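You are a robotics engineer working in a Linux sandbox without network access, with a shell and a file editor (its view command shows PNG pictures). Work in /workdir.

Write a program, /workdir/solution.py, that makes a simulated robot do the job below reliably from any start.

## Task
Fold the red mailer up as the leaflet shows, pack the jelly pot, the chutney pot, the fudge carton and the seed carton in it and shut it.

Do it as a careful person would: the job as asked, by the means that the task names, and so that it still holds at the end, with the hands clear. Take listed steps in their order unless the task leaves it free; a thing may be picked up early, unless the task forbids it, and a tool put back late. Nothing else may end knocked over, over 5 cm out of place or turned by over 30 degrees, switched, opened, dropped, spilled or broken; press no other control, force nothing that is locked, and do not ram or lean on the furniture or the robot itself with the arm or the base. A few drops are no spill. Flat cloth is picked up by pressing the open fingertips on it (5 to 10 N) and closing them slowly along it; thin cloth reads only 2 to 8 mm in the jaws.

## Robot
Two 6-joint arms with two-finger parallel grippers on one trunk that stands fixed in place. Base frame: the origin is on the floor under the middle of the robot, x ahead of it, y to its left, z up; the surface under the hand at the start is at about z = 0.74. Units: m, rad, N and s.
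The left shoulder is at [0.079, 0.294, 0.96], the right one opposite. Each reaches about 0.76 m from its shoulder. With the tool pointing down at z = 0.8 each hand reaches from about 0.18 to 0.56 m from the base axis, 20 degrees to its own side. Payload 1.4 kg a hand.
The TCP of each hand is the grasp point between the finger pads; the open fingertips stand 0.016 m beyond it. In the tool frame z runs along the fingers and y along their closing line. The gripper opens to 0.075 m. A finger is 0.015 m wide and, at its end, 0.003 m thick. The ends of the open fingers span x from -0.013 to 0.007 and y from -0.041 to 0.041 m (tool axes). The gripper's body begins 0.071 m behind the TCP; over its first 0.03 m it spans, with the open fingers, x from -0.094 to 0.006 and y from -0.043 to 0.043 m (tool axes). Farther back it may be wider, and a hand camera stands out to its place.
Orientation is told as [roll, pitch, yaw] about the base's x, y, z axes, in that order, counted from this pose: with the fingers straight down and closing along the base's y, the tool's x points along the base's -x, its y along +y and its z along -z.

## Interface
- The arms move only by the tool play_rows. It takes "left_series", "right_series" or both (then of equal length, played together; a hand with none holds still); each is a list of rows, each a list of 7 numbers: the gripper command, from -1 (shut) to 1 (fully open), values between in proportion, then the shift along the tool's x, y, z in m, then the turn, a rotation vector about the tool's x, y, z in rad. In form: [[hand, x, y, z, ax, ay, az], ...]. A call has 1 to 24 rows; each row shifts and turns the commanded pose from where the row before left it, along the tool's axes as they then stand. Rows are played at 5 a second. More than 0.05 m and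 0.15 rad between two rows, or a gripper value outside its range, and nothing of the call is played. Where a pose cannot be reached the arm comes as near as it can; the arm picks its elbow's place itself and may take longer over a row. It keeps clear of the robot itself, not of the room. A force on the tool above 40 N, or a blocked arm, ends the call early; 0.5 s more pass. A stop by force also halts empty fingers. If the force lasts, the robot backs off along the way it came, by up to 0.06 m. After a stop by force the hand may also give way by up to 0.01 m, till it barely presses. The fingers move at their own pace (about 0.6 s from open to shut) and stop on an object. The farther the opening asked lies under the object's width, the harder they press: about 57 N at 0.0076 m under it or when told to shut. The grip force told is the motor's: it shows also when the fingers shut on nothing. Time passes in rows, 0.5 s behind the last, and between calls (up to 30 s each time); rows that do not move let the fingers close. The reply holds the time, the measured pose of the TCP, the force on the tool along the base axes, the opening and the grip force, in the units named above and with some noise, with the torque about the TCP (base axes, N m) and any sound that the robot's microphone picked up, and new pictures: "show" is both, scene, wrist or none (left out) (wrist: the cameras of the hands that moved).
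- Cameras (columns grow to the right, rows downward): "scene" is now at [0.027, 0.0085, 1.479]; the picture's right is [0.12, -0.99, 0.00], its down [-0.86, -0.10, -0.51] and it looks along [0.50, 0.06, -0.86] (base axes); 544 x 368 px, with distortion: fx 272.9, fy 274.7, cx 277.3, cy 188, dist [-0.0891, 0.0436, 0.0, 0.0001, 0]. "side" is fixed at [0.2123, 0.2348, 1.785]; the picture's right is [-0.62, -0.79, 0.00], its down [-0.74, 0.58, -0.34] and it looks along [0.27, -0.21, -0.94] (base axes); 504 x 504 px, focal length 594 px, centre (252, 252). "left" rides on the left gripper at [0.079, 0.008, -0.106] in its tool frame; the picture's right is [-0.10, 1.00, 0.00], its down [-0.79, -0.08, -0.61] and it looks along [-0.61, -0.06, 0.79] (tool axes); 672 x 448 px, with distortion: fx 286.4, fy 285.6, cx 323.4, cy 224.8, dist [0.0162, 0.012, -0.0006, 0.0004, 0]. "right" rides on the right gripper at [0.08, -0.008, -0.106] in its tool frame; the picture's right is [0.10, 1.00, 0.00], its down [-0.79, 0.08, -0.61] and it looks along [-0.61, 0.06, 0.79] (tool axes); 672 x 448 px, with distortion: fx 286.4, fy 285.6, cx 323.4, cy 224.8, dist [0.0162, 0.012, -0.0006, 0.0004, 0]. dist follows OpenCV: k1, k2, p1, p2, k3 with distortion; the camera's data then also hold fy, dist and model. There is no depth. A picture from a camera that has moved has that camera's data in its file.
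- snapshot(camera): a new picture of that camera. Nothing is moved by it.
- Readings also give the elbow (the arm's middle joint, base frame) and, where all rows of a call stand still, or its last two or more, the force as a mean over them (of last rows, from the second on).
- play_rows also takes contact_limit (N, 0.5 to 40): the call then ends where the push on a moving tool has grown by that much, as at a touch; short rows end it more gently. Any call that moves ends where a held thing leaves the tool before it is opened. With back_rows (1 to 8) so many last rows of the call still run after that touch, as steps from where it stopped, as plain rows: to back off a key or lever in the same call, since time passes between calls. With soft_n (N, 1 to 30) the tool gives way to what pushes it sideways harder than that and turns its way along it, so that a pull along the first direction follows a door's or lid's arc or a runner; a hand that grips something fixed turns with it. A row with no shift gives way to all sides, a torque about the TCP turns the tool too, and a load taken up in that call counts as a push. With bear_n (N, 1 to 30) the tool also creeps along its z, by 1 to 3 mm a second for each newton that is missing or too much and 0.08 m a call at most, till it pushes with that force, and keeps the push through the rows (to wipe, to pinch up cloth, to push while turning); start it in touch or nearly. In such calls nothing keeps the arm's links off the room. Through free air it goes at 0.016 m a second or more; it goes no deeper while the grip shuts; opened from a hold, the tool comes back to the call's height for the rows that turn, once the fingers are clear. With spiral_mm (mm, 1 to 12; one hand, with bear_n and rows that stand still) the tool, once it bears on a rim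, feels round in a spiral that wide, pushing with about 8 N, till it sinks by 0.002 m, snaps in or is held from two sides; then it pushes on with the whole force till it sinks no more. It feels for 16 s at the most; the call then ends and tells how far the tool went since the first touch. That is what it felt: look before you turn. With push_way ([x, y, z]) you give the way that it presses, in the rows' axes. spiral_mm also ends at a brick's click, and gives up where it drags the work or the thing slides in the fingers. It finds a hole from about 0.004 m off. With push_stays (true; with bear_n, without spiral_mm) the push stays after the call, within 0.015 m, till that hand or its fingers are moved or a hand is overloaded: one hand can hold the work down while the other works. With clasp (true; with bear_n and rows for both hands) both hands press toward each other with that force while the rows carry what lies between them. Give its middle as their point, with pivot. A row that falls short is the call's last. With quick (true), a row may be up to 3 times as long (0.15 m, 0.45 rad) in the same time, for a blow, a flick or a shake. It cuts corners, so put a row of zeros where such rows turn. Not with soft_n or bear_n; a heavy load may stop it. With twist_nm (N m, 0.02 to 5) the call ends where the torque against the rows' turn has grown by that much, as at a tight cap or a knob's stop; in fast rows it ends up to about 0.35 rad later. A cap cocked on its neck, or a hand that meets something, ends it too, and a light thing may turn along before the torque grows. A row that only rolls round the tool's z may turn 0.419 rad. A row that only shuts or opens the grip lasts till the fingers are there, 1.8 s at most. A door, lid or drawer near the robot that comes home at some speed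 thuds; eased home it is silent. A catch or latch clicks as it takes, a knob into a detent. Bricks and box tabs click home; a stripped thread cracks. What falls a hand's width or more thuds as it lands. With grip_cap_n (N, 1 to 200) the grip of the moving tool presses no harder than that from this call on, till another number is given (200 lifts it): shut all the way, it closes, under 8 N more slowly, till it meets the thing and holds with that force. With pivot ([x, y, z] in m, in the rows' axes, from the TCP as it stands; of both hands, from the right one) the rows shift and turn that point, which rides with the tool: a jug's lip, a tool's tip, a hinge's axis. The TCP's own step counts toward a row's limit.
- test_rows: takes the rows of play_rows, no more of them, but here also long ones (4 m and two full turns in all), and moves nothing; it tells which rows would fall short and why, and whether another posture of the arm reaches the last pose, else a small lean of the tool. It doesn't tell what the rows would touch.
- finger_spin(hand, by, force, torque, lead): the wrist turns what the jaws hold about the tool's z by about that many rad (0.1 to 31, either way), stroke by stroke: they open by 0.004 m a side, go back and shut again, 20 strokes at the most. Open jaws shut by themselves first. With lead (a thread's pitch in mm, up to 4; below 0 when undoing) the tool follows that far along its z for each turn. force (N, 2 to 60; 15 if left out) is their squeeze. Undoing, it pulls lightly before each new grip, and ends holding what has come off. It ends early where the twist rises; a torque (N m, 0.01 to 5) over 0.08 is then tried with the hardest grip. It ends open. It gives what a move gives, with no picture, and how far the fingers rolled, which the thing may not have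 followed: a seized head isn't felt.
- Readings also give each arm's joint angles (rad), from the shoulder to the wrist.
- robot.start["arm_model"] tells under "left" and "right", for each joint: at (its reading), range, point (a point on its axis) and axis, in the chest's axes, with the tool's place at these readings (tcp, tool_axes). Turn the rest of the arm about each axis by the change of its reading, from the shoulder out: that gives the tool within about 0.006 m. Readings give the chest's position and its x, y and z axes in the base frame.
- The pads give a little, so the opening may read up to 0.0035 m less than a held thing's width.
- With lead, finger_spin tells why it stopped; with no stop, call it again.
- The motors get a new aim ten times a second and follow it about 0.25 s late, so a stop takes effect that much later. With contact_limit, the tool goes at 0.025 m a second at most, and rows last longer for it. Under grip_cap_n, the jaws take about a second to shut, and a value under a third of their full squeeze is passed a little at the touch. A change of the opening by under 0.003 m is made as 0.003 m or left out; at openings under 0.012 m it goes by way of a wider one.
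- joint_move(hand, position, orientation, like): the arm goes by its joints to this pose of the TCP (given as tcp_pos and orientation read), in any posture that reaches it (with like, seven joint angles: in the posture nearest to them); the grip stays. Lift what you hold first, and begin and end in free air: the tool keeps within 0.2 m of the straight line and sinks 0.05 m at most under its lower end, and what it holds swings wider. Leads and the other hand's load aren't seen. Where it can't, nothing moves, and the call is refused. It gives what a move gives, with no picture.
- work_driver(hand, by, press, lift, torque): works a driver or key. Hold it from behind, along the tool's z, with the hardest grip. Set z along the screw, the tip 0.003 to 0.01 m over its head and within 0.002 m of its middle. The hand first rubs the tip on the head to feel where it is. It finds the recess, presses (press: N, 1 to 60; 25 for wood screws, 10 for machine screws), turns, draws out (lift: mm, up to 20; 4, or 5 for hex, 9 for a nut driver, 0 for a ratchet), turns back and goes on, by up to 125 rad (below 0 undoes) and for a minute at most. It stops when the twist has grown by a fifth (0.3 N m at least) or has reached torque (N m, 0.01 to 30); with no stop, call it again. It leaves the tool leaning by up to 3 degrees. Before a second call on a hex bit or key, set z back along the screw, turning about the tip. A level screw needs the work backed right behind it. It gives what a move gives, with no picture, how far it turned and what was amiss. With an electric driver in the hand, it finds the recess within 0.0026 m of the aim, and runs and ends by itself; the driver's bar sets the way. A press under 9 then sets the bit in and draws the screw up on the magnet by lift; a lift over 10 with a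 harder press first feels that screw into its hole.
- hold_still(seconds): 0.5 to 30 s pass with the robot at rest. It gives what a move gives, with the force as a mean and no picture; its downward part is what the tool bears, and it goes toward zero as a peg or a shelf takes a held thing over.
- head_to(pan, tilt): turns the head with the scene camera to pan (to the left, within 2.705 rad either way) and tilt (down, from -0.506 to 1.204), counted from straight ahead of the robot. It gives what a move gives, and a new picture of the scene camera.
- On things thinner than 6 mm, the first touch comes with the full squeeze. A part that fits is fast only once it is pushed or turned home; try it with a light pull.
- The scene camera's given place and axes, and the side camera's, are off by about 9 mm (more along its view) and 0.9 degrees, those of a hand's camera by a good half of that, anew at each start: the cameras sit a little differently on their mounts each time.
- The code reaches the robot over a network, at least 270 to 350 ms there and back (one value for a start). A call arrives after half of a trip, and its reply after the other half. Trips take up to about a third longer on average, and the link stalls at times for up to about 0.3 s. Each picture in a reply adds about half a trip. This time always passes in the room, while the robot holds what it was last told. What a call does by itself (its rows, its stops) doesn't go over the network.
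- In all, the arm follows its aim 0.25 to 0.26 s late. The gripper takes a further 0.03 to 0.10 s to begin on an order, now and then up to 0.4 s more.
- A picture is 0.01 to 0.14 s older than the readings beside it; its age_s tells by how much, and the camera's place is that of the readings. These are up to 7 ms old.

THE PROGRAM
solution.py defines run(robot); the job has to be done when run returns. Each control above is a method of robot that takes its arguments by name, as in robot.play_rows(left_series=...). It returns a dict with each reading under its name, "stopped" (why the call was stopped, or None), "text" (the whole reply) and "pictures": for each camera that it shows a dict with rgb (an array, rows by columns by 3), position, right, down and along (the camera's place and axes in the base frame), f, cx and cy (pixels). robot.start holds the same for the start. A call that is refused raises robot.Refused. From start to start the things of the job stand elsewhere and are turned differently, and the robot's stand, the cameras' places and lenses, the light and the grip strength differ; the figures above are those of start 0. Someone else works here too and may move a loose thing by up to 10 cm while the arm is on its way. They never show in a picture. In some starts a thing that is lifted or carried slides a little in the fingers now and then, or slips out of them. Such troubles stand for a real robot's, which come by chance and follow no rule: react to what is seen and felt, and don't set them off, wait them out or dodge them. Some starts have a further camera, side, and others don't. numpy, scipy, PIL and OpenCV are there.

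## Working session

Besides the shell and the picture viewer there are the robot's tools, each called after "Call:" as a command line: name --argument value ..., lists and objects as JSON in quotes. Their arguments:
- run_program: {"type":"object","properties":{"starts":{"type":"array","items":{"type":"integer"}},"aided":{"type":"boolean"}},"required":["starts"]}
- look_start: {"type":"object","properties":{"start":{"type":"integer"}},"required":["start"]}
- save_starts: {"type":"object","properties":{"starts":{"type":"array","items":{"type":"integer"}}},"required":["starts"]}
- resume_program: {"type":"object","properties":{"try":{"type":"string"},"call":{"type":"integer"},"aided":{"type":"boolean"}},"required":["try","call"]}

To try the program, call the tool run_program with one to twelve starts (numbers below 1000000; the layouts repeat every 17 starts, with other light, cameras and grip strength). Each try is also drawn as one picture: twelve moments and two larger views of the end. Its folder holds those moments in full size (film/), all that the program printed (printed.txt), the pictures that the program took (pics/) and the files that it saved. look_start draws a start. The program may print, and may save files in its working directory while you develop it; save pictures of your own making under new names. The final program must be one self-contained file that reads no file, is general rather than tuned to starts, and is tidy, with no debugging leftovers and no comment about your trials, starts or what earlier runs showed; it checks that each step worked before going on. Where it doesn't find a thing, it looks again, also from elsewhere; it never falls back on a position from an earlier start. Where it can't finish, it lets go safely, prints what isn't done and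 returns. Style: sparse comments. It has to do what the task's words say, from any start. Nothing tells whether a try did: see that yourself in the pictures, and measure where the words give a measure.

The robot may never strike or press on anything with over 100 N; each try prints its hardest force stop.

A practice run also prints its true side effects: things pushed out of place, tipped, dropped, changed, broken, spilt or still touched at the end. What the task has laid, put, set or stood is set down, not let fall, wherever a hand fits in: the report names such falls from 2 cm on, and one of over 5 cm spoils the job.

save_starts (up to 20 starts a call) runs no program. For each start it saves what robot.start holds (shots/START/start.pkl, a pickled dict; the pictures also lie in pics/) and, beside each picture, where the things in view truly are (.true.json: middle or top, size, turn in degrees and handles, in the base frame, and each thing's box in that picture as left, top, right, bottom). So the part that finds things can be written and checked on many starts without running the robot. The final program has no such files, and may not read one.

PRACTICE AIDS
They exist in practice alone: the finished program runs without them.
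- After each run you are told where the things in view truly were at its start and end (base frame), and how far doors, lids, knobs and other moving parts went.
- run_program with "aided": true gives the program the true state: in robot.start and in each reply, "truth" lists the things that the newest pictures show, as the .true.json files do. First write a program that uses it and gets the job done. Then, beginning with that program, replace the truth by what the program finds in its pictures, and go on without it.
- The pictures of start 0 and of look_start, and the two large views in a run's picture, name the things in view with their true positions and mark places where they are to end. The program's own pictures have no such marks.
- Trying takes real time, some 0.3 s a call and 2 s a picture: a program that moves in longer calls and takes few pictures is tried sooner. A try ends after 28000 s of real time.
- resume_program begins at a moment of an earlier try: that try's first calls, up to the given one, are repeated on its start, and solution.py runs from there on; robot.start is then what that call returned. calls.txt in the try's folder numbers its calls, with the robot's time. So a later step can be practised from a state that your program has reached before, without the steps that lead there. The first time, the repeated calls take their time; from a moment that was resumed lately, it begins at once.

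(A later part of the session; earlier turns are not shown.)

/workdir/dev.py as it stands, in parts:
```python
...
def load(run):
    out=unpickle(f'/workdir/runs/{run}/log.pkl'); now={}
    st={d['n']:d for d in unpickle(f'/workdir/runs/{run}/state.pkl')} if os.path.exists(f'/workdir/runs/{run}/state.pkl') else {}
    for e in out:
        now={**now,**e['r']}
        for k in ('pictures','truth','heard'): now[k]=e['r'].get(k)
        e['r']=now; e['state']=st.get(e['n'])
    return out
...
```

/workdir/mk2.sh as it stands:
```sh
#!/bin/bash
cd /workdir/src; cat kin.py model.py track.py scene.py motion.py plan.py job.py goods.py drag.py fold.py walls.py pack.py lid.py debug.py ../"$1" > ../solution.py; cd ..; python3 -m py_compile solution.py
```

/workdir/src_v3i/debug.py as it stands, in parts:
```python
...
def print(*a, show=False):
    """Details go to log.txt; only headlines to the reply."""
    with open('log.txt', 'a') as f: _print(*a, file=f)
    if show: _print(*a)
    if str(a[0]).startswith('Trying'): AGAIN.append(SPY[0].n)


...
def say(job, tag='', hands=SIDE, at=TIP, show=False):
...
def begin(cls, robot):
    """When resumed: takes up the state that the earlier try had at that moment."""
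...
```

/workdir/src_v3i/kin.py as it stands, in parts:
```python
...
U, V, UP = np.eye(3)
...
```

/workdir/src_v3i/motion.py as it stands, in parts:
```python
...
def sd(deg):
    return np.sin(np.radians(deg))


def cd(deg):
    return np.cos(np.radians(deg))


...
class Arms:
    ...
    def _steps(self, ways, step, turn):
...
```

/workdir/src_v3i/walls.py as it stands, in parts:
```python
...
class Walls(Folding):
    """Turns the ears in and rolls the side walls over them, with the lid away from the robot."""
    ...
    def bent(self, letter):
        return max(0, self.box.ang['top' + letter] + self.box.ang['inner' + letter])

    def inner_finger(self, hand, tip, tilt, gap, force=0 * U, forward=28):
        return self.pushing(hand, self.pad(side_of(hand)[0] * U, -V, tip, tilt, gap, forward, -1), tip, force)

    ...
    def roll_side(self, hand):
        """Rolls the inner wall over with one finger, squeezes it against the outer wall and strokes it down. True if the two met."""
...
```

```bash
cd /workdir && cat > tmp/ori.py <<'E'
import pickle,sys,numpy as np
np.set_printoptions(precision=3,suppress=True,linewidth=200)
run=sys.argv[1]; ns=range(int(sys.argv[2]),int(sys.argv[3])+1)
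f=open(f'/workdir/runs/{run}/log.pkl','rb')
while True:
    try: e=pickle.load(f)
    except EOFError: break
    r=e['r']
    if e['n'] in ns and 'left_tcp_pos' in r:
        print(e['n'], r['t'], r['left_tcp_pos'], np.degrees(r['left_orientation']).round(1), np.degrees(r['left_joint angles']).round(1), r['left_contact_force'], r['left_moment'], r['left_finger_gap'], r['left_finger_force'])
E
python3 tmp/ori.py 073_start231 439 449; python3 tmp/ori.py 078_start231 439 449;  python3 tmp/ori.py 073_start232 455 461; python3 tmp/ori.py 073_start242 449 458
```

```text
439 846.3 [0.4009, 0.1228, 0.8435] [-50.  -18.4  20.4] [ 10.3  18.1   0.  137.3 -18.2  56.3  35.6] [4.1, 0.2, -1.5] [-0.02, 0.07, -0.07] 0.0403 0.1
443 852.2 [0.4032, 0.085, 0.7896] [-10.7 -26.2   9.5] [ 31.8  27.6   0.  119.2   6.2  98.4  36.8] [-2.5, 4.7, 8.1] [-0.8, -0.12, 0.35] 0.041 7.6
444 854.1 [0.4219, 0.0746, 0.7942] [ -7.4 -31.5  10.7] [ 34.5  29.9   0.  115.1   6.7 106.1  39.1] [1.0, 0.5, -0.9] [-0.26, -0.12, 0.18] 0.028 2.4
445 855.4 [0.4148, 0.075, 0.785] [ -5.6 -30.7   5.3] [ 34.8  30.6   0.  116.1   5.5 104.6  34.9] [-1.3, 2.8, 9.7] [-0.48, -0.37, 0.36] 0.0283 3.8
446 857.1 [0.4157, 0.0725, 0.7838] [ -6.3 -30.4   6.6] [ 34.9  31.1   0.  115.6   5.6 104.6  36.1] [-0.5, 0.1, 0.1] [-0.24, -0.08, 0.11] 0.0282 1.7
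447 858.5 [0.4033, 0.0729, 0.7722] [ -5.8 -27.5   4.3] [ 35.   32.2   0.  116.2   6.2 102.3  35.1] [-0.9, 2.4, 6.5] [-0.26, -0.18, 0.22] 0.0285 2.5
448 860.4 [0.3894, 0.0737, 0.76] [ -5.2 -24.2   2.4] [ 35.2  33.6   0.  116.6   7.2 100.2  34.4] [2.1, -1.5, 5.1] [-0.06, -0.02, 0.06] 0.0285 1.4
449 862.6 [0.3954, 0.0764, 0.7641] [ -3.6 -25.7   1.3] [ 35.3  33.3   0.  116.    7.5 102.   33.3] [-0.1, -1.5, -2.8] [-0.1, 0.0, -0.03] 0.0278 1.1
443 849.3 [0.4005, 0.1226, 0.8434] [-49.9 -18.3  20.4] [ 10.3  18.1   0.  137.3 -18.2  56.3  35.6] [2.6, 1.4, -1.4] [-0.02, 0.0, -0.05] 0.0403 0.1
444 853.0 [0.3978, 0.0749, 0.7887] [-10.6 -26.    5.4] [ 33.1  28.    0.  118.8   6.1  97.1  34.3] [-1.2, 1.4, 3.1] [-0.15, -0.01, 0.01] 0.0397 1.0
455 856.0 [0.3928, 0.1225, 0.8426] [-50.2 -17.9  17.8] [  9.9  18.1   0.  137.3 -16.5  53.9  33.2] [5.9, 0.9, -1.7] [-0.04, 0.04, -0.07] 0.0394 0.1
459 861.7 [0.3895, 0.0742, 0.7862] [-10.6 -25.6   3. ] [ 33.5  27.4   0.  120.5   5.1  96.   32.7] [-1.1, 0.6, 3.7] [-0.15, -0.04, -0.04] 0.0397 0.1
460 863.6 [0.391, 0.0771, 0.7679] [ -4.  -26.3   0.7] [ 35.5  31.7   0.  117.9   6.5 101.8  32.8] [0.0, -0.1, 3.2] [0.03, 0.01, 0.04] 0.0281 0.9
461 864.8 [0.3917, 0.0767, 0.7682] [ -4.  -26.4   0.5] [ 35.5  31.7   0.  117.8   6.4 101.8  32.5] [0.3, -1.1, 1.1] [-0.02, 0.07, 0.02] 0.0281 1.7
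449 836.0 [0.4469, 0.1325, 0.8385] [-47.  -21.    5.1] [  7.   29.7   0.  115.4   3.3  48.4  15.2] [5.4, 1.3, -1.2] [-0.05, 0.01, -0.01] 0.0396 0.0
453 841.9 [0.4587, 0.0922, 0.8052] [ -9.1 -33.3  -4.1] [ 27.   30.4   0.  112.7   2.7  93.7  19.1] [0.3, 0.1, 0.6] [-0.3, -0.07, 0.1] 0.0387 3.6
454 842.9 [0.4528, 0.0932, 0.7997] [ -7.6 -33.1  -6.6] [ 27.5  30.5   0.  113.8   2.1  94.   17.5] [3.7, 2.3, 5.0] [-0.49, -0.05, 0.22] 0.0392 5.9
455 844.9 [0.4627, 0.0933, 0.8012] [  0.4 -35.8 -10.4] [ 30.   31.8   0.  111.7   2.5 101.7  16.1] [0.3, 1.2, -0.4] [-0.21, -0.16, 0.08] 0.0268 2.4
456 846.1 [0.4583, 0.0913, 0.7975] [  0.4 -34.8 -11.4] [ 30.2  32.1   0.  111.8   2.8 100.9  15.6] [-1.5, 6.3, 13.1] [-0.56, -0.28, 0.19] 0.0269 2.1
457 848.4 [0.44, 0.0944, 0.7708] [ -0.1 -29.8 -11.7] [ 30.3  35.1   0.  112.3   4.1  99.   16.2] [-2.9, 4.5, 7.9] [-0.56, -0.48, 0.29] 0.0265 6.2
458 849.9 [0.4275, 0.0969, 0.7634] [  0.2 -27.2 -13.7] [ 30.5  35.3   0.  113.2   5.4  97.8  15. ] [0.2, 0.0, -0.5] [0.03, -0.03, 0.02] 0.0292 0.7
```

```bash
cd /workdir && cat > exp/z1.py <<'E'


class T(Truthful, Closing): pass
FALLBACK = False
def run(robot):
    j = begin(T, robot); hand = 'left'; a = j.arms; out = -U
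    print(j.box.ang, j.box.o, j.box.yaw, j.bent('L'), show=True)
    f = j.robot._r.play_rows
    orig = Walls.roll_side
    class Stop(Exception): pass
    n = [0]
    mv = a.move
    def move(h, *w, **k):
        mv(h, *w, **k); say(j, 'moved', show=True); raise Stop
    a.move = move
    try: j.roll_side(hand)
    except Stop: pass
E
./mk2.sh exp/z1.py
```

```text
(no output)
```

Call:
resume_program --try "073_start231" --call 442 --aided true

```text
start 231: the program ran to its end; ended at 852 s after 1 calls; force stops 0; side effects: gift mailer right front ear is still touched; gift mailer right back ear is still touched; gift mailer left inner is still touched; gift mailer left dust is still touched; picture: runs/079_start231/film.png
truly, at the start (base frame, m): red mailer middle [0.437, -0.013, 0.741], turned 50.0 degrees; jelly pot middle [0.406, 0.418, 0.756], turned 8.0 degrees; red mailer inside top [0.434, -0.01, 0.743], turned 50.0 degrees; chutney pot middle [0.604, 0.245, 0.756], turned -125.0 degrees; fudge carton middle [0.552, -0.2, 0.75], turned -102.0 degrees; seed carton middle [0.404, -0.371, 0.749], turned 85.0 degrees; red mailer lid middle [0.303, 0.099, 0.741], turned to -0.0 degrees (shut 90.0, open 0.0); red mailer left front ear middle [0.423, -0.165, 0.741], turned to -0.0 degrees (shut 90.0, open 0.0); red mailer left wall top middle [0.331, -0.14, 0.741], turned to 0.0 degrees (shut 90.0, open 0.0); red mailer left inner wall middle [0.311, -0.164, 0.741], turned to 0.0 degrees (shut 90.0, open 0.0); red mailer tuck flap middle [0.239, 0.152, 0.741], turned to -0.0 degrees (shut 90.0, open 0.0); red mailer left outer wall middle [0.352, -0.115, 0.741], turned to -0.0 degrees (shut 90.0, open 0.0); red mailer right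 lid wing middle [0.375, 0.187, 0.741], turned to 0.0 degrees (shut 90.0, open 0.0); red mailer back wall middle [0.369, 0.044, 0.741], turned to -0.0 degrees (shut 90.0, open 0.0); red mailer right back ear middle [0.451, 0.139, 0.741], turned to 0.0 degrees (shut 90.0, open 0.0); red mailer left lid wing middle [0.229, 0.013, 0.741], turned to 0.0 degrees (shut 90.0, open 0.0)
truly, at the end (base frame, m): red mailer middle [0.399, -0.021, 0.741], turned -82.0 degrees; jelly pot middle [0.406, 0.418, 0.756], turned 8.0 degrees; red mailer inside top [0.403, -0.02, 0.743], turned -82.0 degrees; chutney pot middle [0.507, 0.473, 0.756], turned -98.0 degrees; fudge carton middle [0.528, -0.454, 0.75], turned 160.0 degrees; seed carton middle [0.404, -0.454, 0.749], turned -25.0 degrees; red mailer left back ear middle [0.418, 0.083, 0.77], turned to 89.4 degrees (shut 90.0, open 0.0); red mailer right back ear middle [0.446, -0.11, 0.77], turned to 100.0 degrees (shut 90.0, open 0.0); red mailer left wall top middle [0.385, 0.079, 0.8], turned to 89.2 degrees (shut 90.0, open 0.0); red mailer left outer wall middle [0.384, 0.082, 0.771], turned to 88.9 degrees (shut 90.0, open 0.0); red mailer left inner wall middle [0.386, 0.068, 0.772], turned to 74.5 degrees (shut 90.0, open 0.0); red mailer right front ear middle [0.378, -0.12, 0.77], turned to 98.4 degrees (shut 90.0, open 0.0); red mailer right outer wall middle [0.417, -0.152, 0.742], turned to 0.8 degrees (shut 90.0, open 0.0); red mailer left front ear middle [0.351, 0.074, 0.77], turned to 89.4 degrees (shut 90.0, open 0.0); red mailer right wall top middle [0.422, -0.184, 0.742], turned to 1.0 degrees (shut 90.0, open 0.0); red mailer left lid wing middle [0.457, 0.102, 0.856], turned to 5.3 degrees (shut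 90.0, open 0.0)
truly, parts that move: red mailer lid turns from 90 (shut) to 0 (open) degrees: -0 at the start, -0 to -0 on the way, -0 at the end; red mailer left front ear turns from 90 (shut) to 0 (open) degrees: -0 at the start, -0 to 98.4 on the way, 89.4 at the end; red mailer left wall top turns from 90 (shut) to 0 (open) degrees: 0 at the start, 0 to 89.2 on the way, 89.2 at the end; red mailer left inner wall turns from 90 (shut) to 0 (open) degrees: 0 at the start, 0 to 74.5 on the way, 74.5 at the end; red mailer tuck flap turns from 90 (shut) to 0 (open) degrees: -0 at the start, -0 to -0 on the way, -0 at the end; red mailer left outer wall turns from 90 (shut) to 0 (open) degrees: -0 at the start, -0 to 88.9 on the way, 88.9 at the end; red mailer right lid wing turns from 90 (shut) to 0 (open) degrees: 0 at the start, 0 to 0 on the way, 0 at the end; red mailer back wall turns from 90 (shut) to 0 (open) degrees: -0 at the start, -0 to -0 on the way, -0 at the end
{'base': 0.0, 'front': 88.0, 'back': np.float64(88.26130081543218), 'lid': np.float64(-15.827221311121402), 'tuck': np.float64(0.060808049090432165), 'fearR': np.float64(98.56580590275868), 'bearR': np.float64(91.8202708097782), 'outerR': np.float64(0.088784179859209), 'topR': np.float64(0.17705580475233557), 'innerR': np.float64(0.16490135743486928), 'wingR': np.float64(0.28380580777259345), 'fearL': np.float64(99.08947984874915), 'bearL': np.float64(96.27403438744673), 'outerL': np.float64(90.58916491439244), 'topL': np.float64(4.210202361315371), 'innerL': np.float64(3.203898297020875), 'wingL': np.float64(0.3785627342414086)} [ 0.408 -0.007  0.74 ] -89.23295688171518 7.414100658336246
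#443 moved l[-99   1  35] F[-0.8 -1.6  0.8] g41 r[101  21  25] F[-0.3 -1.  -8.5] g2 | M[ 12 -11   1] y8 t0 | bearR=100 fearL=89 outerL=89 topL=89 innerL=74 wingL=5
```

```bash
cd /workdir && tail -3 runs/079_start231/calls.txt; tail -6 runs/078_start231/calls.txt; ls runs/079_start231/film runs/078_start231/film; python3 tmp/ori.py 079_start231 439 449; python3 - <<'E'
import pickle
for run in ('078_start231','079_start231'):
    f=open(f'runs/{run}/log.pkl','rb')
    while True:
        try: e=pickle.load(f)
        except EOFError: break
        r=e['r']
        if 'right_tcp_pos' in r: print(run, e['n'], e['call'], r['t'], r['right_tcp_pos'], r['right_finger_gap'], r['right_finger_force'], r['left_finger_force'], r['stopped'] if 'stopped' in r else '')
E
```

```text
441 847.2 s snapshot
442 847.8 s snapshot
443 851.7 s play_rows
442 847.8 s snapshot
443 849.3 s hold_still
444 853.0 s play_rows
445 853.4 s snapshot
446 854.0 s snapshot
447 854.6 s snapshot
runs/078_start231/film:
00_847s.png
01_847s.png
02_847s.png
03_853s.png
04_853s.png
05_853s.png
06_853s.png
07_853s.png
08_853s.png
09_855s.png
10_855s.png
11_855s.png

runs/079_start231/film:
00_847s.png
01_847s.png
02_847s.png
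03_847s.png
04_847s.png
05_847s.png
06_852s.png
07_852s.png
08_852s.png
09_852s.png
10_852s.png
11_852s.png
443 851.7 [0.4022, 0.0873, 0.7898] [-10.2 -26.2   9.2] [ 31.8  27.4   0.  119.4   6.5  98.7  36.5] [-3.2, 5.3, 4.4] [-0.88, -0.07, 0.4] 0.041 7.2
078_start231 0 start 847.8 [0.4198, -0.103, 0.7754] 0.0021 49.8 0.1 None
078_start231 443 hold_still 849.3 [0.4198, -0.103, 0.7754] 0.0021 49.8 0.1 None
078_start231 444 play_rows 853.0 [0.4198, -0.1032, 0.7753] 0.0021 49.5 1.0 None
079_start231 0 start 847.8 [0.4198, -0.103, 0.7754] 0.0021 49.8 0.1 None
079_start231 443 play_rows 851.7 [0.4199, -0.1051, 0.775] 0.0021 49.5 7.2 None
```

```bash
cd /workdir && cat > exp/z1.py <<'E'


class T(Truthful, Closing): pass
FALLBACK = False
def run(robot):
    j = begin(T, robot); hand = 'left'; a = j.arms; out = -U
    class Stop(Exception): pass
    mv = a.move
    def move(h, *w, **k):
        print(len(w), [len(a._steps({h: list(w[:i])}, .008, .125)[h]) for i in range(1, 7)], show=True)
        mv(h, *w[:3], **k); say(j, 'moved', show=True)
        for x in w[3:]:
            mv(h, x, **k); say(j, 'moved', show=True)
        raise Stop
    a.move = move
    try: j.roll_side(hand)
    except Stop: pass
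E
./mk2.sh exp/z1.py
```

```text
(no output)
```

Call:
resume_program --try "073_start231" --call 442 --aided true

```text
start 231: the program ran to its end; ended at 855 s after 4 calls; force stops 0; side effects: gift mailer right back ear is still touched; gift mailer left inner is still touched; picture: runs/080_start231/film.png
truly, at the start (base frame, m): red mailer middle [0.437, -0.013, 0.741], turned 50.0 degrees; jelly pot middle [0.406, 0.418, 0.756], turned 8.0 degrees; red mailer inside top [0.434, -0.01, 0.743], turned 50.0 degrees; chutney pot middle [0.604, 0.245, 0.756], turned -125.0 degrees; fudge carton middle [0.552, -0.2, 0.75], turned -102.0 degrees; seed carton middle [0.404, -0.371, 0.749], turned 85.0 degrees; red mailer lid middle [0.303, 0.099, 0.741], turned to -0.0 degrees (shut 90.0, open 0.0); red mailer left front ear middle [0.423, -0.165, 0.741], turned to -0.0 degrees (shut 90.0, open 0.0); red mailer left wall top middle [0.331, -0.14, 0.741], turned to 0.0 degrees (shut 90.0, open 0.0); red mailer left inner wall middle [0.311, -0.164, 0.741], turned to 0.0 degrees (shut 90.0, open 0.0); red mailer tuck flap middle [0.239, 0.152, 0.741], turned to -0.0 degrees (shut 90.0, open 0.0); red mailer left outer wall middle [0.352, -0.115, 0.741], turned to -0.0 degrees (shut 90.0, open 0.0); red mailer right lid wing middle [0.375, 0.187, 0.741], turned to 0.0 degrees (shut 90.0, open 0.0); red mailer back wall middle [0.369, 0.044, 0.741], turned to -0.0 degrees (shut 90.0, open 0.0); red mailer right back ear middle [0.451, 0.139, 0.741], turned to 0.0 degrees (shut 90.0, open 0.0); red mailer left lid wing middle [0.229, 0.013, 0.741], turned to 0.0 degrees (shut 90.0, open 0.0)
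truly, at the end (base frame, m): red mailer middle [0.404, -0.015, 0.741], turned -85.0 degrees; jelly pot middle [0.406, 0.418, 0.756], turned 8.0 degrees; red mailer inside top [0.408, -0.015, 0.743], turned -85.0 degrees; chutney pot middle [0.507, 0.473, 0.756], turned -98.0 degrees; fudge carton middle [0.528, -0.454, 0.75], turned 160.0 degrees; seed carton middle [0.404, -0.454, 0.749], turned -25.0 degrees; red mailer left wall top middle [0.396, 0.086, 0.8], turned to 85.4 degrees (shut 90.0, open 0.0); red mailer left outer wall middle [0.396, 0.089, 0.771], turned to 87.8 degrees (shut 90.0, open 0.0); red mailer left inner wall middle [0.398, 0.066, 0.777], turned to 60.6 degrees (shut 90.0, open 0.0); red mailer right back ear middle [0.445, -0.109, 0.77], turned to 96.0 degrees (shut 90.0, open 0.0); red mailer left back ear middle [0.43, 0.087, 0.77], turned to 89.3 degrees (shut 90.0, open 0.0); red mailer right front ear middle [0.378, -0.114, 0.77], turned to 98.6 degrees (shut 90.0, open 0.0); red mailer left front ear middle [0.363, 0.082, 0.77], turned to 89.3 degrees (shut 90.0, open 0.0); red mailer right outer wall middle [0.415, -0.147, 0.742], turned to 0.8 degrees (shut 90.0, open 0.0); red mailer right wall top middle [0.417, -0.18, 0.742], turned to 1.0 degrees (shut 90.0, open 0.0); red mailer left lid wing middle [0.469, 0.104, 0.856], turned to -0.9 degrees (shut 90.0, open 0.0)
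truly, parts that move: red mailer lid turns from 90 (shut) to 0 (open) degrees: -0 at the start, -0 to -0 on the way, -0 at the end; red mailer left front ear turns from 90 (shut) to 0 (open) degrees: -0 at the start, -0 to 102.8 on the way, 89.3 at the end; red mailer left wall top turns from 90 (shut) to 0 (open) degrees: 0 at the start, 0 to 93.5 on the way, 85.4 at the end; red mailer left inner wall turns from 90 (shut) to 0 (open) degrees: 0 at the start, 0 to 70.2 on the way, 60.6 at the end; red mailer tuck flap turns from 90 (shut) to 0 (open) degrees: -0 at the start, -0 to -0 on the way, -0 at the end; red mailer left outer wall turns from 90 (shut) to 0 (open) degrees: -0 at the start, -0 to 90.4 on the way, 87.8 at the end; red mailer right lid wing turns from 90 (shut) to 0 (open) degrees: 0 at the start, 0 to 0 on the way, 0 at the end; red mailer back wall turns from 90 (shut) to 0 (open) degrees: -0 at the start, -0 to -0 on the way, -0 at the end
6 [3, 6, 8, 10, 12, 14]
#443 moved l[-89  -4  64] F[ 1.1  0.9 -3.7] g60 r[99 21 25] F[-0.1 -0.6 -8.8] g2 | M[ 10 -14   2] y10 t0 | bearR=100 outerL=90 topL=52 innerL=13
#444 moved l[-86  -3  51] F[-0.4  0.1 -2.7] g57 r[99 21 25] F[-0.1 -0.6 -8.8] g2 | M[ 10 -14   1] y10 t0 | topL=78
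#445 moved l[-84  -2  46] F[ 0.4  1.7 -6.8] g50 r[99 21 25] F[-0.1 -0.6 -8.8] g2 | M[ 10 -14   1] y9 t0 | fearL=103 topL=94 innerL=15
#446 moved l[-100    5   36] F[ 0.2 -2.2 -0. ] g41 r[100  21  25] F[-0.4 -0.2 -9.3] g2 | M[ 7 -6  1] y4 t0 | bearR=96 fearL=89 outerL=89 topL=89 innerL=70
```

```bash
cd /workdir && sed -i 's/mv(h, \*w\[:3\], \*\*k)/mv(h, *w[:1], **k)/; s/for x in w\[3:\]:/for x in w[1:4]:/' exp/z1.py && ./mk2.sh exp/z1.py
```

```text
(no output)
```

Call:
resume_program --try "073_start231" --call 442 --aided true

```text
start 231: the program ran to its end; ended at 854 s after 4 calls; force stops 0; side effects: gift mailer right back ear is still touched; gift mailer left inner is still touched; gift mailer right front ear is still touched; picture: runs/081_start231/film.png
truly, at the start (base frame, m): red mailer middle [0.437, -0.013, 0.741], turned 50.0 degrees; jelly pot middle [0.406, 0.418, 0.756], turned 8.0 degrees; red mailer inside top [0.434, -0.01, 0.743], turned 50.0 degrees; chutney pot middle [0.604, 0.245, 0.756], turned -125.0 degrees; fudge carton middle [0.552, -0.2, 0.75], turned -102.0 degrees; seed carton middle [0.404, -0.371, 0.749], turned 85.0 degrees; red mailer lid middle [0.303, 0.099, 0.741], turned to -0.0 degrees (shut 90.0, open 0.0); red mailer left front ear middle [0.423, -0.165, 0.741], turned to -0.0 degrees (shut 90.0, open 0.0); red mailer left wall top middle [0.331, -0.14, 0.741], turned to 0.0 degrees (shut 90.0, open 0.0); red mailer left inner wall middle [0.311, -0.164, 0.741], turned to 0.0 degrees (shut 90.0, open 0.0); red mailer tuck flap middle [0.239, 0.152, 0.741], turned to -0.0 degrees (shut 90.0, open 0.0); red mailer left outer wall middle [0.352, -0.115, 0.741], turned to -0.0 degrees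 (shut 90.0, open 0.0); red mailer right lid wing middle [0.375, 0.187, 0.741], turned to 0.0 degrees (shut 90.0, open 0.0); red mailer back wall middle [0.369, 0.044, 0.741], turned to -0.0 degrees (shut 90.0, open 0.0); red mailer right back ear middle [0.451, 0.139, 0.741], turned to 0.0 degrees (shut 90.0, open 0.0); red mailer left lid wing middle [0.229, 0.013, 0.741], turned to 0.0 degrees (shut 90.0, open 0.0)
truly, at the end (base frame, m): red mailer middle [0.397, -0.018, 0.741], turned -81.0 degrees; jelly pot middle [0.406, 0.418, 0.756], turned 8.0 degrees; red mailer inside top [0.401, -0.018, 0.743], turned -81.0 degrees; chutney pot middle [0.507, 0.473, 0.756], turned -98.0 degrees; fudge carton middle [0.528, -0.454, 0.75], turned 160.0 degrees; seed carton middle [0.404, -0.454, 0.749], turned -25.0 degrees; red mailer left wall top middle [0.382, 0.081, 0.8], turned to 77.9 degrees (shut 90.0, open 0.0); red mailer right back ear middle [0.445, -0.108, 0.77], turned to 99.7 degrees (shut 90.0, open 0.0); red mailer left back ear middle [0.415, 0.085, 0.77], turned to 90.7 degrees (shut 90.0, open 0.0); red mailer left inner wall middle [0.386, 0.049, 0.801], turned to 11.7 degrees (shut 90.0, open 0.0); red mailer left outer wall middle [0.381, 0.084, 0.771], turned to 89.4 degrees (shut 90.0, open 0.0); red mailer right front ear middle [0.378, -0.118, 0.77], turned to 99.4 degrees (shut 90.0, open 0.0); red mailer right outer wall middle [0.418, -0.149, 0.742], turned to 0.9 degrees (shut 90.0, open 0.0); red mailer left front ear middle [0.348, 0.071, 0.77], turned to 98.4 degrees (shut 90.0, open 0.0); red mailer left lid wing middle [0.457, 0.106, 0.855], turned to 0.3 degrees (shut 90.0, open 0.0); red mailer right wall top middle [0.422, -0.181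, 0.742], turned to 1.0 degrees (shut 90.0, open 0.0)
truly, parts that move: red mailer lid turns from 90 (shut) to 0 (open) degrees: -0 at the start, -0 to -0 on the way, -0 at the end; red mailer left front ear turns from 90 (shut) to 0 (open) degrees: -0 at the start, -0 to 98.4 on the way, 98.4 at the end; red mailer left wall top turns from 90 (shut) to 0 (open) degrees: 0 at the start, 0 to 77.9 on the way, 77.9 at the end; red mailer left inner wall turns from 90 (shut) to 0 (open) degrees: 0 at the start, 0 to 13 on the way, 11.7 at the end; red mailer tuck flap turns from 90 (shut) to 0 (open) degrees: -0 at the start, -0 to -0 on the way, -0 at the end; red mailer left outer wall turns from 90 (shut) to 0 (open) degrees: -0 at the start, -0 to 90.5 on the way, 89.4 at the end; red mailer right lid wing turns from 90 (shut) to 0 (open) degrees: 0 at the start, 0 to 0 on the way, 0 at the end; red mailer back wall turns from 90 (shut) to 0 (open) degrees: -0 at the start, -0 to -0 on the way, -0 at the end
6 [3, 6, 8, 10, 12, 14]
#443 moved l[-108   -6   85] F[ 2.4  0.9 -2.2] g55 r[99 21 25] F[ 0.  -1.  -8.4] g2 | M[  9 -13   2] y9 t0 | bearR=100 outerL=90 topL=10 innerL=9
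#444 moved l[-96  -5  75] F[ 2.3  1.3 -3.7] g60 r[99 21 25] F[-0.  -0.9 -8.6] g2 | M[  9 -13   1] y9 t0 | topL=28 innerL=13
#445 moved l[-88  -3  65] F[ 1.6  1.2 -5. ] g60 r[99 21 25] F[-0.  -0.8 -8.7] g2 | M[  9 -13   1] y9 t0 | topL=52
#446 moved l[-86  -3  52] F[-0.   0.4 -3.8] g57 r[99 21 25] F[-0.1 -0.5 -9. ] g2 | M[  9 -13   1] y9 t0 | topL=78
```

```bash
cd /workdir && cat > exp/z1.py <<'E'


class T(Truthful, Closing): pass
FALLBACK = False
def run(robot):
    j = begin(T, robot); hand = 'left'; a = j.arms; out = -U
    def rolled(bend, tilt, gap, push):
        tip = (out * (.103 - .0068 * sd(bend / 2) - .038 * sd(bend) + .003 * cd(bend))
               + UP * (.0597 + .0068 * cd(bend / 2) + .038 * cd(bend) + .003 * sd(bend)))
        return j.inner_finger(hand, tip, tilt, gap, -push * UP * sd(bend) - out * max(0, push * cd(bend)))
    S = ((22, 42, .04, 3), (45, 40, .048, 3), (68, 35, .056, 3), (90, 30, .058, 3), (112, 18, .049, 4), (135, 6, .04, 6))
    for part in (S[:1], S[1:3], S[3:]):
        a.move(hand, *[rolled(*x) for x in part], step=.008)
        say(j, f'b{part[-1][0]}', show=True)
E
./mk2.sh exp/z1.py
```

```text
(no output)
```

Call:
resume_program --try "073_start231" --call 442 --aided true

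```text
start 231: the program ran to its end; ended at 854 s after 3 calls; force stops 0; side effects: gift mailer right front ear is still touched; gift mailer right back ear is still touched; gift mailer left inner is still touched; gift mailer left dust is still touched; picture: runs/082_start231/film.png
truly, at the start (base frame, m): red mailer middle [0.437, -0.013, 0.741], turned 50.0 degrees; jelly pot middle [0.406, 0.418, 0.756], turned 8.0 degrees; red mailer inside top [0.434, -0.01, 0.743], turned 50.0 degrees; chutney pot middle [0.604, 0.245, 0.756], turned -125.0 degrees; fudge carton middle [0.552, -0.2, 0.75], turned -102.0 degrees; seed carton middle [0.404, -0.371, 0.749], turned 85.0 degrees; red mailer lid middle [0.303, 0.099, 0.741], turned to -0.0 degrees (shut 90.0, open 0.0); red mailer left front ear middle [0.423, -0.165, 0.741], turned to -0.0 degrees (shut 90.0, open 0.0); red mailer left wall top middle [0.331, -0.14, 0.741], turned to 0.0 degrees (shut 90.0, open 0.0); red mailer left inner wall middle [0.311, -0.164, 0.741], turned to 0.0 degrees (shut 90.0, open 0.0); red mailer tuck flap middle [0.239, 0.152, 0.741], turned to -0.0 degrees (shut 90.0, open 0.0); red mailer left outer wall middle [0.352, -0.115, 0.741], turned to -0.0 degrees (shut 90.0, open 0.0); red mailer right lid wing middle [0.375, 0.187, 0.741], turned to 0.0 degrees (shut 90.0, open 0.0); red mailer back wall middle [0.369, 0.044, 0.741], turned to -0.0 degrees (shut 90.0, open 0.0); red mailer right back ear middle [0.451, 0.139, 0.741], turned to 0.0 degrees (shut 90.0, open 0.0); red mailer left lid wing middle [0.229, 0.013, 0.741], turned to 0.0 degrees (shut 90.0, open 0.0)
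truly, at the end (base frame, m): red mailer middle [0.399, -0.022, 0.741], turned -82.0 degrees; jelly pot middle [0.406, 0.418, 0.756], turned 8.0 degrees; red mailer inside top [0.403, -0.021, 0.743], turned -82.0 degrees; chutney pot middle [0.507, 0.473, 0.756], turned -98.0 degrees; fudge carton middle [0.528, -0.454, 0.75], turned 160.0 degrees; seed carton middle [0.404, -0.454, 0.749], turned -25.0 degrees; red mailer left back ear middle [0.42, 0.082, 0.77], turned to 89.5 degrees (shut 90.0, open 0.0); red mailer right back ear middle [0.446, -0.112, 0.77], turned to 100.2 degrees (shut 90.0, open 0.0); red mailer left wall top middle [0.386, 0.078, 0.8], turned to 77.3 degrees (shut 90.0, open 0.0); red mailer left outer wall middle [0.386, 0.081, 0.771], turned to 89.0 degrees (shut 90.0, open 0.0); red mailer left inner wall middle [0.387, 0.069, 0.773], turned to 92.0 degrees (shut 90.0, open 0.0); red mailer right front ear middle [0.378, -0.122, 0.77], turned to 98.5 degrees (shut 90.0, open 0.0); red mailer right outer wall middle [0.417, -0.153, 0.742], turned to 0.8 degrees (shut 90.0, open 0.0); red mailer left front ear middle [0.353, 0.073, 0.77], turned to 89.4 degrees (shut 90.0, open 0.0); red mailer right wall top middle [0.421, -0.185, 0.742], turned to 1.0 degrees (shut 90.0, open 0.0); red mailer left lid wing middle [0.459, 0.1, 0.856], turned to 3.9 degrees (shut 90.0, open 0.0)
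truly, parts that move: red mailer lid turns from 90 (shut) to 0 (open) degrees: -0 at the start, -0 to -0 on the way, -0 at the end; red mailer left front ear turns from 90 (shut) to 0 (open) degrees: -0 at the start, -0 to 98.4 on the way, 89.4 at the end; red mailer left wall top turns from 90 (shut) to 0 (open) degrees: 0 at the start, 0 to 77.3 on the way, 77.3 at the end; red mailer left inner wall turns from 90 (shut) to 0 (open) degrees: 0 at the start, 0 to 92 on the way, 92 at the end; red mailer tuck flap turns from 90 (shut) to 0 (open) degrees: -0 at the start, -0 to -0 on the way, -0 at the end; red mailer left outer wall turns from 90 (shut) to 0 (open) degrees: -0 at the start, -0 to 90.5 on the way, 89 at the end; red mailer right lid wing turns from 90 (shut) to 0 (open) degrees: 0 at the start, 0 to 0 on the way, 0 at the end; red mailer back wall turns from 90 (shut) to 0 (open) degrees: -0 at the start, -0 to -0 on the way, -0 at the end
#443 b22 l[-102   -6   88] F[ 2.4  1.  -1.7] g40 r[99 21 25] F[ 0.1 -1.1 -8.4] g2 | M[ 11 -15   2] y10 t0 | bearR=101 outerL=90 topL=10 innerL=8
#444 b68 l[-85  -3  68] F[ 0.8  0.8 -3.9] g56 r[99 21 25] F[-0.1 -0.6 -8.8] g2 | M[ 12 -16   1] y11 t0 | topL=49 innerL=13
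#445 b135 l[-99   3  34] F[-0.3 -2.1  0.7] g40 r[102  22  25] F[-0.5 -1.3 -7.9] g2 | M[ 13 -11   1] y8 t0 | fearL=89 outerL=89 topL=77 innerL=92 wingL=4
```

```bash
cd /workdir && cat > exp/z1.py <<'E'


class T(Truthful, Closing): pass
FALLBACK = False
def run(robot):
    j = begin(T, robot); hand = 'left'; a = j.arms; out = -U
    def rolled(bend, tilt, gap, push, v):
        tip = (out * (.103 - .0068 * sd(bend / 2) - .038 * sd(bend) + .003 * cd(bend)) + V * v
               + UP * (.0597 + .0068 * cd(bend / 2) + .038 * cd(bend) + .003 * sd(bend)))
        return j.inner_finger(hand, tip, tilt, gap, -push * UP * sd(bend) - out * max(0, push * cd(bend)))
    S = ((22, 42, .055, 3, .016), (45, 40, .06, 3, .02), (68, 35, .06, 3, .018), (90, 30, .058, 3, .012), (112, 18, .049, 4, .005), (135, 6, .04, 6, 0))
    for part in (S[:1], S[1:3], S[3:]):
        a.move(hand, *[rolled(*x) for x in part], step=.008)
        say(j, f'b{part[-1][0]}', show=True)
E
./mk2.sh exp/z1.py
```

```text
(no output)
```

Call:
resume_program --try "073_start231" --call 442 --aided true

```text
start 231: the program ran to its end; ended at 854 s after 3 calls; force stops 0; side effects: gift mailer right back ear is still touched; gift mailer left side is still touched; gift mailer left inner is still touched; picture: runs/083_start231/film.png
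truly, at the start (base frame, m): red mailer middle [0.437, -0.013, 0.741], turned 50.0 degrees; jelly pot middle [0.406, 0.418, 0.756], turned 8.0 degrees; red mailer inside top [0.434, -0.01, 0.743], turned 50.0 degrees; chutney pot middle [0.604, 0.245, 0.756], turned -125.0 degrees; fudge carton middle [0.552, -0.2, 0.75], turned -102.0 degrees; seed carton middle [0.404, -0.371, 0.749], turned 85.0 degrees; red mailer lid middle [0.303, 0.099, 0.741], turned to -0.0 degrees (shut 90.0, open 0.0); red mailer left front ear middle [0.423, -0.165, 0.741], turned to -0.0 degrees (shut 90.0, open 0.0); red mailer left wall top middle [0.331, -0.14, 0.741], turned to 0.0 degrees (shut 90.0, open 0.0); red mailer left inner wall middle [0.311, -0.164, 0.741], turned to 0.0 degrees (shut 90.0, open 0.0); red mailer tuck flap middle [0.239, 0.152, 0.741], turned to -0.0 degrees (shut 90.0, open 0.0); red mailer left outer wall middle [0.352, -0.115, 0.741], turned to -0.0 degrees (shut 90.0, open 0.0); red mailer right lid wing middle [0.375, 0.187, 0.741], turned to 0.0 degrees (shut 90.0, open 0.0); red mailer back wall middle [0.369, 0.044, 0.741], turned to -0.0 degrees (shut 90.0, open 0.0); red mailer right back ear middle [0.451, 0.139, 0.741], turned to 0.0 degrees (shut 90.0, open 0.0); red mailer left lid wing middle [0.229, 0.013, 0.741], turned to 0.0 degrees (shut 90.0, open 0.0)
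truly, at the end (base frame, m): red mailer middle [0.409, -0.01, 0.741], turned -89.0 degrees; jelly pot middle [0.406, 0.418, 0.756], turned 8.0 degrees; red mailer inside top [0.413, -0.01, 0.743], turned -89.0 degrees; chutney pot middle [0.507, 0.473, 0.756], turned -98.0 degrees; fudge carton middle [0.528, -0.454, 0.75], turned 160.0 degrees; seed carton middle [0.404, -0.454, 0.749], turned -25.0 degrees; red mailer left inner wall middle [0.407, 0.065, 0.781], turned to 30.1 degrees (shut 90.0, open 0.0); red mailer left wall top middle [0.407, 0.09, 0.799], turned to 98.8 degrees (shut 90.0, open 0.0); red mailer right back ear middle [0.445, -0.108, 0.77], turned to 92.3 degrees (shut 90.0, open 0.0); red mailer left outer wall middle [0.407, 0.094, 0.771], turned to 90.1 degrees (shut 90.0, open 0.0); red mailer left front ear middle [0.373, 0.087, 0.77], turned to 95.5 degrees (shut 90.0, open 0.0); red mailer left back ear middle [0.44, 0.091, 0.77], turned to 90.7 degrees (shut 90.0, open 0.0); red mailer right front ear middle [0.378, -0.106, 0.77], turned to 98.6 degrees (shut 90.0, open 0.0); red mailer right outer wall middle [0.413, -0.142, 0.742], turned to 0.8 degrees (shut 90.0, open 0.0); red mailer right wall top middle [0.413, -0.174, 0.742], turned to 1.0 degrees (shut 90.0, open 0.0); red mailer right lid wing middle [0.491, -0.121, 0.855], turned to 0.1 degrees (shut 90.0, open 0.0)
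truly, parts that move: red mailer lid turns from 90 (shut) to 0 (open) degrees: -0 at the start, -0 to -0 on the way, -0 at the end; red mailer left front ear turns from 90 (shut) to 0 (open) degrees: -0 at the start, -0 to 98.4 on the way, 95.5 at the end; red mailer left wall top turns from 90 (shut) to 0 (open) degrees: 0 at the start, 0 to 98.8 on the way, 98.8 at the end; red mailer left inner wall turns from 90 (shut) to 0 (open) degrees: 0 at the start, 0 to 30.1 on the way, 30.1 at the end; red mailer tuck flap turns from 90 (shut) to 0 (open) degrees: -0 at the start, -0 to -0 on the way, -0 at the end; red mailer left outer wall turns from 90 (shut) to 0 (open) degrees: -0 at the start, -0 to 90.5 on the way, 90.1 at the end; red mailer right lid wing turns from 90 (shut) to 0 (open) degrees: 0 at the start, 0 to 0.1 on the way, 0.1 at the end; red mailer back wall turns from 90 (shut) to 0 (open) degrees: -0 at the start, -0 to -0 on the way, -0 at the end
#443 b22 l[-108   10   83] F[ 3.   1.5 -2.3] g55 r[99 21 25] F[ 0.  -1.  -8.4] g2 | M[1 0 1] y1 t0 | outerL=90 topL=15 innerL=13
#444 b68 l[-89  11  61] F[ 1.5  1.5 -3.6] g60 r[99 21 25] F[ 0.  -1.  -8.4] g2 | M[1 0 1] y1 t0 | topL=60
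#445 b135 l[-86   4  37] F[-1.  -1.6 -1.9] g40 r[99 21 25] F[ 0.  -0.9 -8.5] g2 | M[ 2 -1  1] y1 t0 | fearL=96 topL=99 innerL=30
```

```bash
cd /workdir && cat tmp/st.py; sed -n 70,125p src/plan.py; ./lg 073_start239 sideL sideR | cut -c1-170 | head -40
```

```text
import os
os.environ['SRC']='kin model track scene motion plan job goods drag fold walls pack lid'
exec(open('/workdir/dev.py').read())
def say(*a,**k): pass
def unplain(v):
    if isinstance(v, tuple) and v and isinstance(v[0], str) and v[0] in ('Mailer', 'Table'):
        o = object.__new__(globals()[v[0]]); o.__dict__.update(v[1]); return o
    return v
_logs={}
def job_at(run,n,cls=None):
    if run not in _logs: _logs.clear(); _logs[run]=load(run)
    e=[e for e in _logs[run] if e['n']==n][-1]; d=e['state']
    for c in OFF: OFF[c][:]=d['off'][c]
    j=(cls or LAST)(types.SimpleNamespace(start=e['r']))
    j.arms.aim,j.arms.sent,j.arms.lead,j.arms.gap=d['arms']
    for k,v in d['job'].items(): setattr(j,k,unplain(v))
    j.T=d['T']
    return j
LAST=[globals()[n] for n in ('Folding','Walls','Packing','Closing') if n in globals()][-1]
        p, R, links = fk(self.hand, Q, True)
        arm = [np.linspace(links[i][0], links[j][0], 6, axis=1) for i, j, _ in LINKS]
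        pts = np.concatenate([p[:, None] + self.points @ R.transpose(0, 2, 1), *arm], 1).astype(np.float32)
        out = []
        for middle, axes, half in zip(self.middle, self.axes, self.half):
            beyond = np.maximum(np.abs((pts - middle) @ axes) - half, 0)
            out.append((np.sqrt(np.einsum('...i,...i', beyond, beyond)) - self.radii).min(1))
        return np.array(out).T - self.rounding

    def room(self, *poses):
        """The least room, in m, that the hand has at these poses; a joint's end counts too."""
        Q, free = zip(*[ik(self.hand, *pose[:2]) for pose in poses])
        return min(self.gaps(np.array(Q)).min(), .2 * (min(free) - .02))

    def route(self, q0, q1):
        """The corners of a short free way in joint space, or None. Near its ends it may pass closer."""
        hand, ends, rng = self.hand, np.array([q0, q1]), np.random.default_rng(0)
        tight, tips = self.gaps(ends), fk(hand, ends)[0]
        tight = np.minimum(.7 * tight, tight - .001)

        def between(a, b, step):
            return np.linspace(a, b, int(np.linalg.norm((b - a) * LEVER) / step) + 2)[1:]

        def toward(a, b):
            """The free part of the straight way from a to b, and whether that is all of it."""
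            Q = between(a, b, .012)
            gone = np.linalg.norm(fk(hand, Q)[0][:, None] - tips, axis=2)
            free = (self.gaps(Q) > np.minimum((tight + .25 * gone[..., None]).min(1), MARGIN)).all(1)
            return (Q, True) if free.all() else (Q[:max(0, free.argmin() - 1)], False)

        def grow(tree, target):
            way = min(tree, key=lambda way: np.linalg.norm((way[-1] - target) * LEVER))
            Q, there = toward(way[-1], target)
            tree += [way + [q] for q in Q[::-1][::5][::-1]]
            return there

        def shortened(way):
            out, left = way[:1], [q for a, b in zip(way, way[1:]) for q in between(a, b, .04)]
            while left:
                k = next((k for k in range(len(left) - 1, 0, -1) if toward(out[-1], left[k])[1]), 0)
                out, left = out + [left[k]], left[k + 1:]
            return out

        if toward(q0, q1)[1]:
            return [q1]
        trees = [[q0]], [[q1]]
        backs = [(k, *ik(hand, p + way * d, R)) for d in (.05, .11, .18) for k, (p, R) in enumerate(zip(*fk(hand, ends)))
                 for way in (UP, -R[:, 2], vec(0, SIDE[hand], .3))]
        spread = np.linspace(.05, .2, 300)[:, None] * (1, .7, .7, .7, .7, .4) / LEVER
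        Q = q0 + (q1 - q0) * rng.uniform(0, 1, (300, 1)) + rng.normal(0, spread)
        Q = np.clip(Q, np.maximum(Q_LO + .06, (-9, -9, .55, -9, -9, -9)), Q_HI - .06)
        for k, target in [(k, q) for k, q, room in backs if room > .03] + [(i % 2, q) for i, q in enumerate(Q)]:
            grow(trees[k], target)
            if grow(trees[1 - k], trees[k][-1][-1]):
                return shortened(shortened(trees[0][-1] + trees[1][-1][-2::-1])[::-1])[-2::-1]
        return None
== sideL@432
 look#438 d[-0 -0] y0.3 sh0.68 0s 
#443 pinch r[99 33 40] F[0 1 -1.6] g2 | M[-3 1 2] | front=88 fearL=99
#444 ear held r[99 21 29] F[0.5 -0.2 -9.3] g2 | M[-3 1 3] y-0 t1 | back=90
 look#446 d[1 0] y-0.7 sh0.69 0s 
#450 leant l[46 142 175] F[0.4 0.7 -0.4] g0 r[103 21 29] F[0.2 0.1 -10.1] g2 | M[-9 98 2] y-50 t0 | lid=-7 tuck=-2 bearR=39
 look#454 d[2 1] y-0.3 sh0.71 13s bearR=39+54 WRONG
 >>#455 ['left hand out of reach, approached as far as the arm can: row 10 (row 10: joint 4 at its end (1 is at the shoulder); short by 0.005 m and 0.035 rad)']
Trying again: out of reach
 at roll:1861 raise_side:1756 travel:1012 move:803 play:785
 look#463 d[0 1] y-1.0 sh0.65 1s 
 look#469 d[-1 1] y-1.2 sh0.60 0s bearR=61+32 lid=-2-7 WRONG
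#473 pinch r[5 -60 23] F[1.2 -0.2 5.1] g2 | M[1 -2 2] | front=90 back=80 lid=-1 bearR=61
#474 turned r[0 -61 24] F[0.1 -0.2 2.5] g2 | M[-4 -2 2] y1 t1 | back=77
 look#480 d[0 2] y0.1 sh0.74 0s 
 look#485 d[1 2] y-0.2 sh0.68 0s bearR=61+32 WRONG
#489 pinch r[98 26 36] F[-0.4 2.4 -3.7] g0 | M[-1 -1 1] y1 t0 | front=88 back=80
Trying again: the right hand has no hold
 at roll:1855 hold_ear:1653 pinch:1630 check_hold:1634
 look#497 d[-0 1] y-0.3 sh0.74 1s 
 look#502 d[1 1] y-0.4 sh0.73 0s bearR=61+31 WRONG
#507 pinch r[95 36 48] F[-0.5 1.9 -4.9] g0 | M[-10 12 1] y7 t0 | back=92 bearR=78
Trying again: the right hand has no hold
 at roll:1855 hold_ear:1653 pinch:1630 check_hold:1634
 look#515 d[-1 1] y-0.5 sh0.75 1s innerL=-0+9 
 look#520 d[-0 1] y-0.6 sh0.69 0s bearR=78+13 
#525 pinch r[99 27 37] F[0 0.6 -1.4] g2 | M[-2 -1 2] y1 t0 | back=80 bearR=91
#526 ear held r[98 21 31] F[0.1 2 -12.5] g2 | M[-3 0 2] y1 t0 | back=88
 look#528 d[1 -0] y-1.0 sh0.71 0s 
#533 tipped l[-245 -2 10] F[0.3 0.3 -0.2] g0 r[105 18 39] F[-1 3.6 -4.9] g2 | M[2 -3 14] y0 t5 | back=86 bearR=88 outerR=3
#535 down l[-206 0 9] F[-0.4 -0.2 1 ] g0 r[102 20 31] F[0 2.4 -12.3] g2 | M[1 0 3] y0 t1 | back=88 outerR=1 outerL=8 topL=4 innerL=4
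 look#538 d[1 0] y-0.3 sh0.60 0s 
 look#542 d[-0 -0] y-1.1 sh0.55 1s 
#542 upright l[-120 2 87] F[2.4 0.9 -0.7] g40 | M[0 0 2] y1 t0 | bearR=91 outerL=87 topL=6 innerL=6
#543 rolled l[-102 8 35] F[0.4 -3.6 1.9] g41 | M[3 -1 2] y2 t0 | fearL=89 topL=91 innerL=69 wingL=9
 >>#544 ['stopped in row 4 (left hand): the held thing left the tool; the commanded pose is now the measured one']
#545 deep l[-95 -1 15] F[-0.2 -1.9 1.9] g27 | M[0 15 1] y-6 t0 | bearR=85 outerL=89 innerL=73
#546 squeeze 0.028 l[-96 -1 15] F[0.1 -1 2.9] g26 | M[0 15 2] y-6 t0 | 
#547 squeeze 0.022 l[-95 -2 15] F[0.7 0.5 -1.9] g21 | M[3 15 2] y-5 t0 | topL=82 innerL=86
#548 squeeze 0.016 l[-96 -3 16] F[1.5 1.7 -4.4] g16 | M[3 15 2] y-5 t0 | topL=73 innerL=99
```

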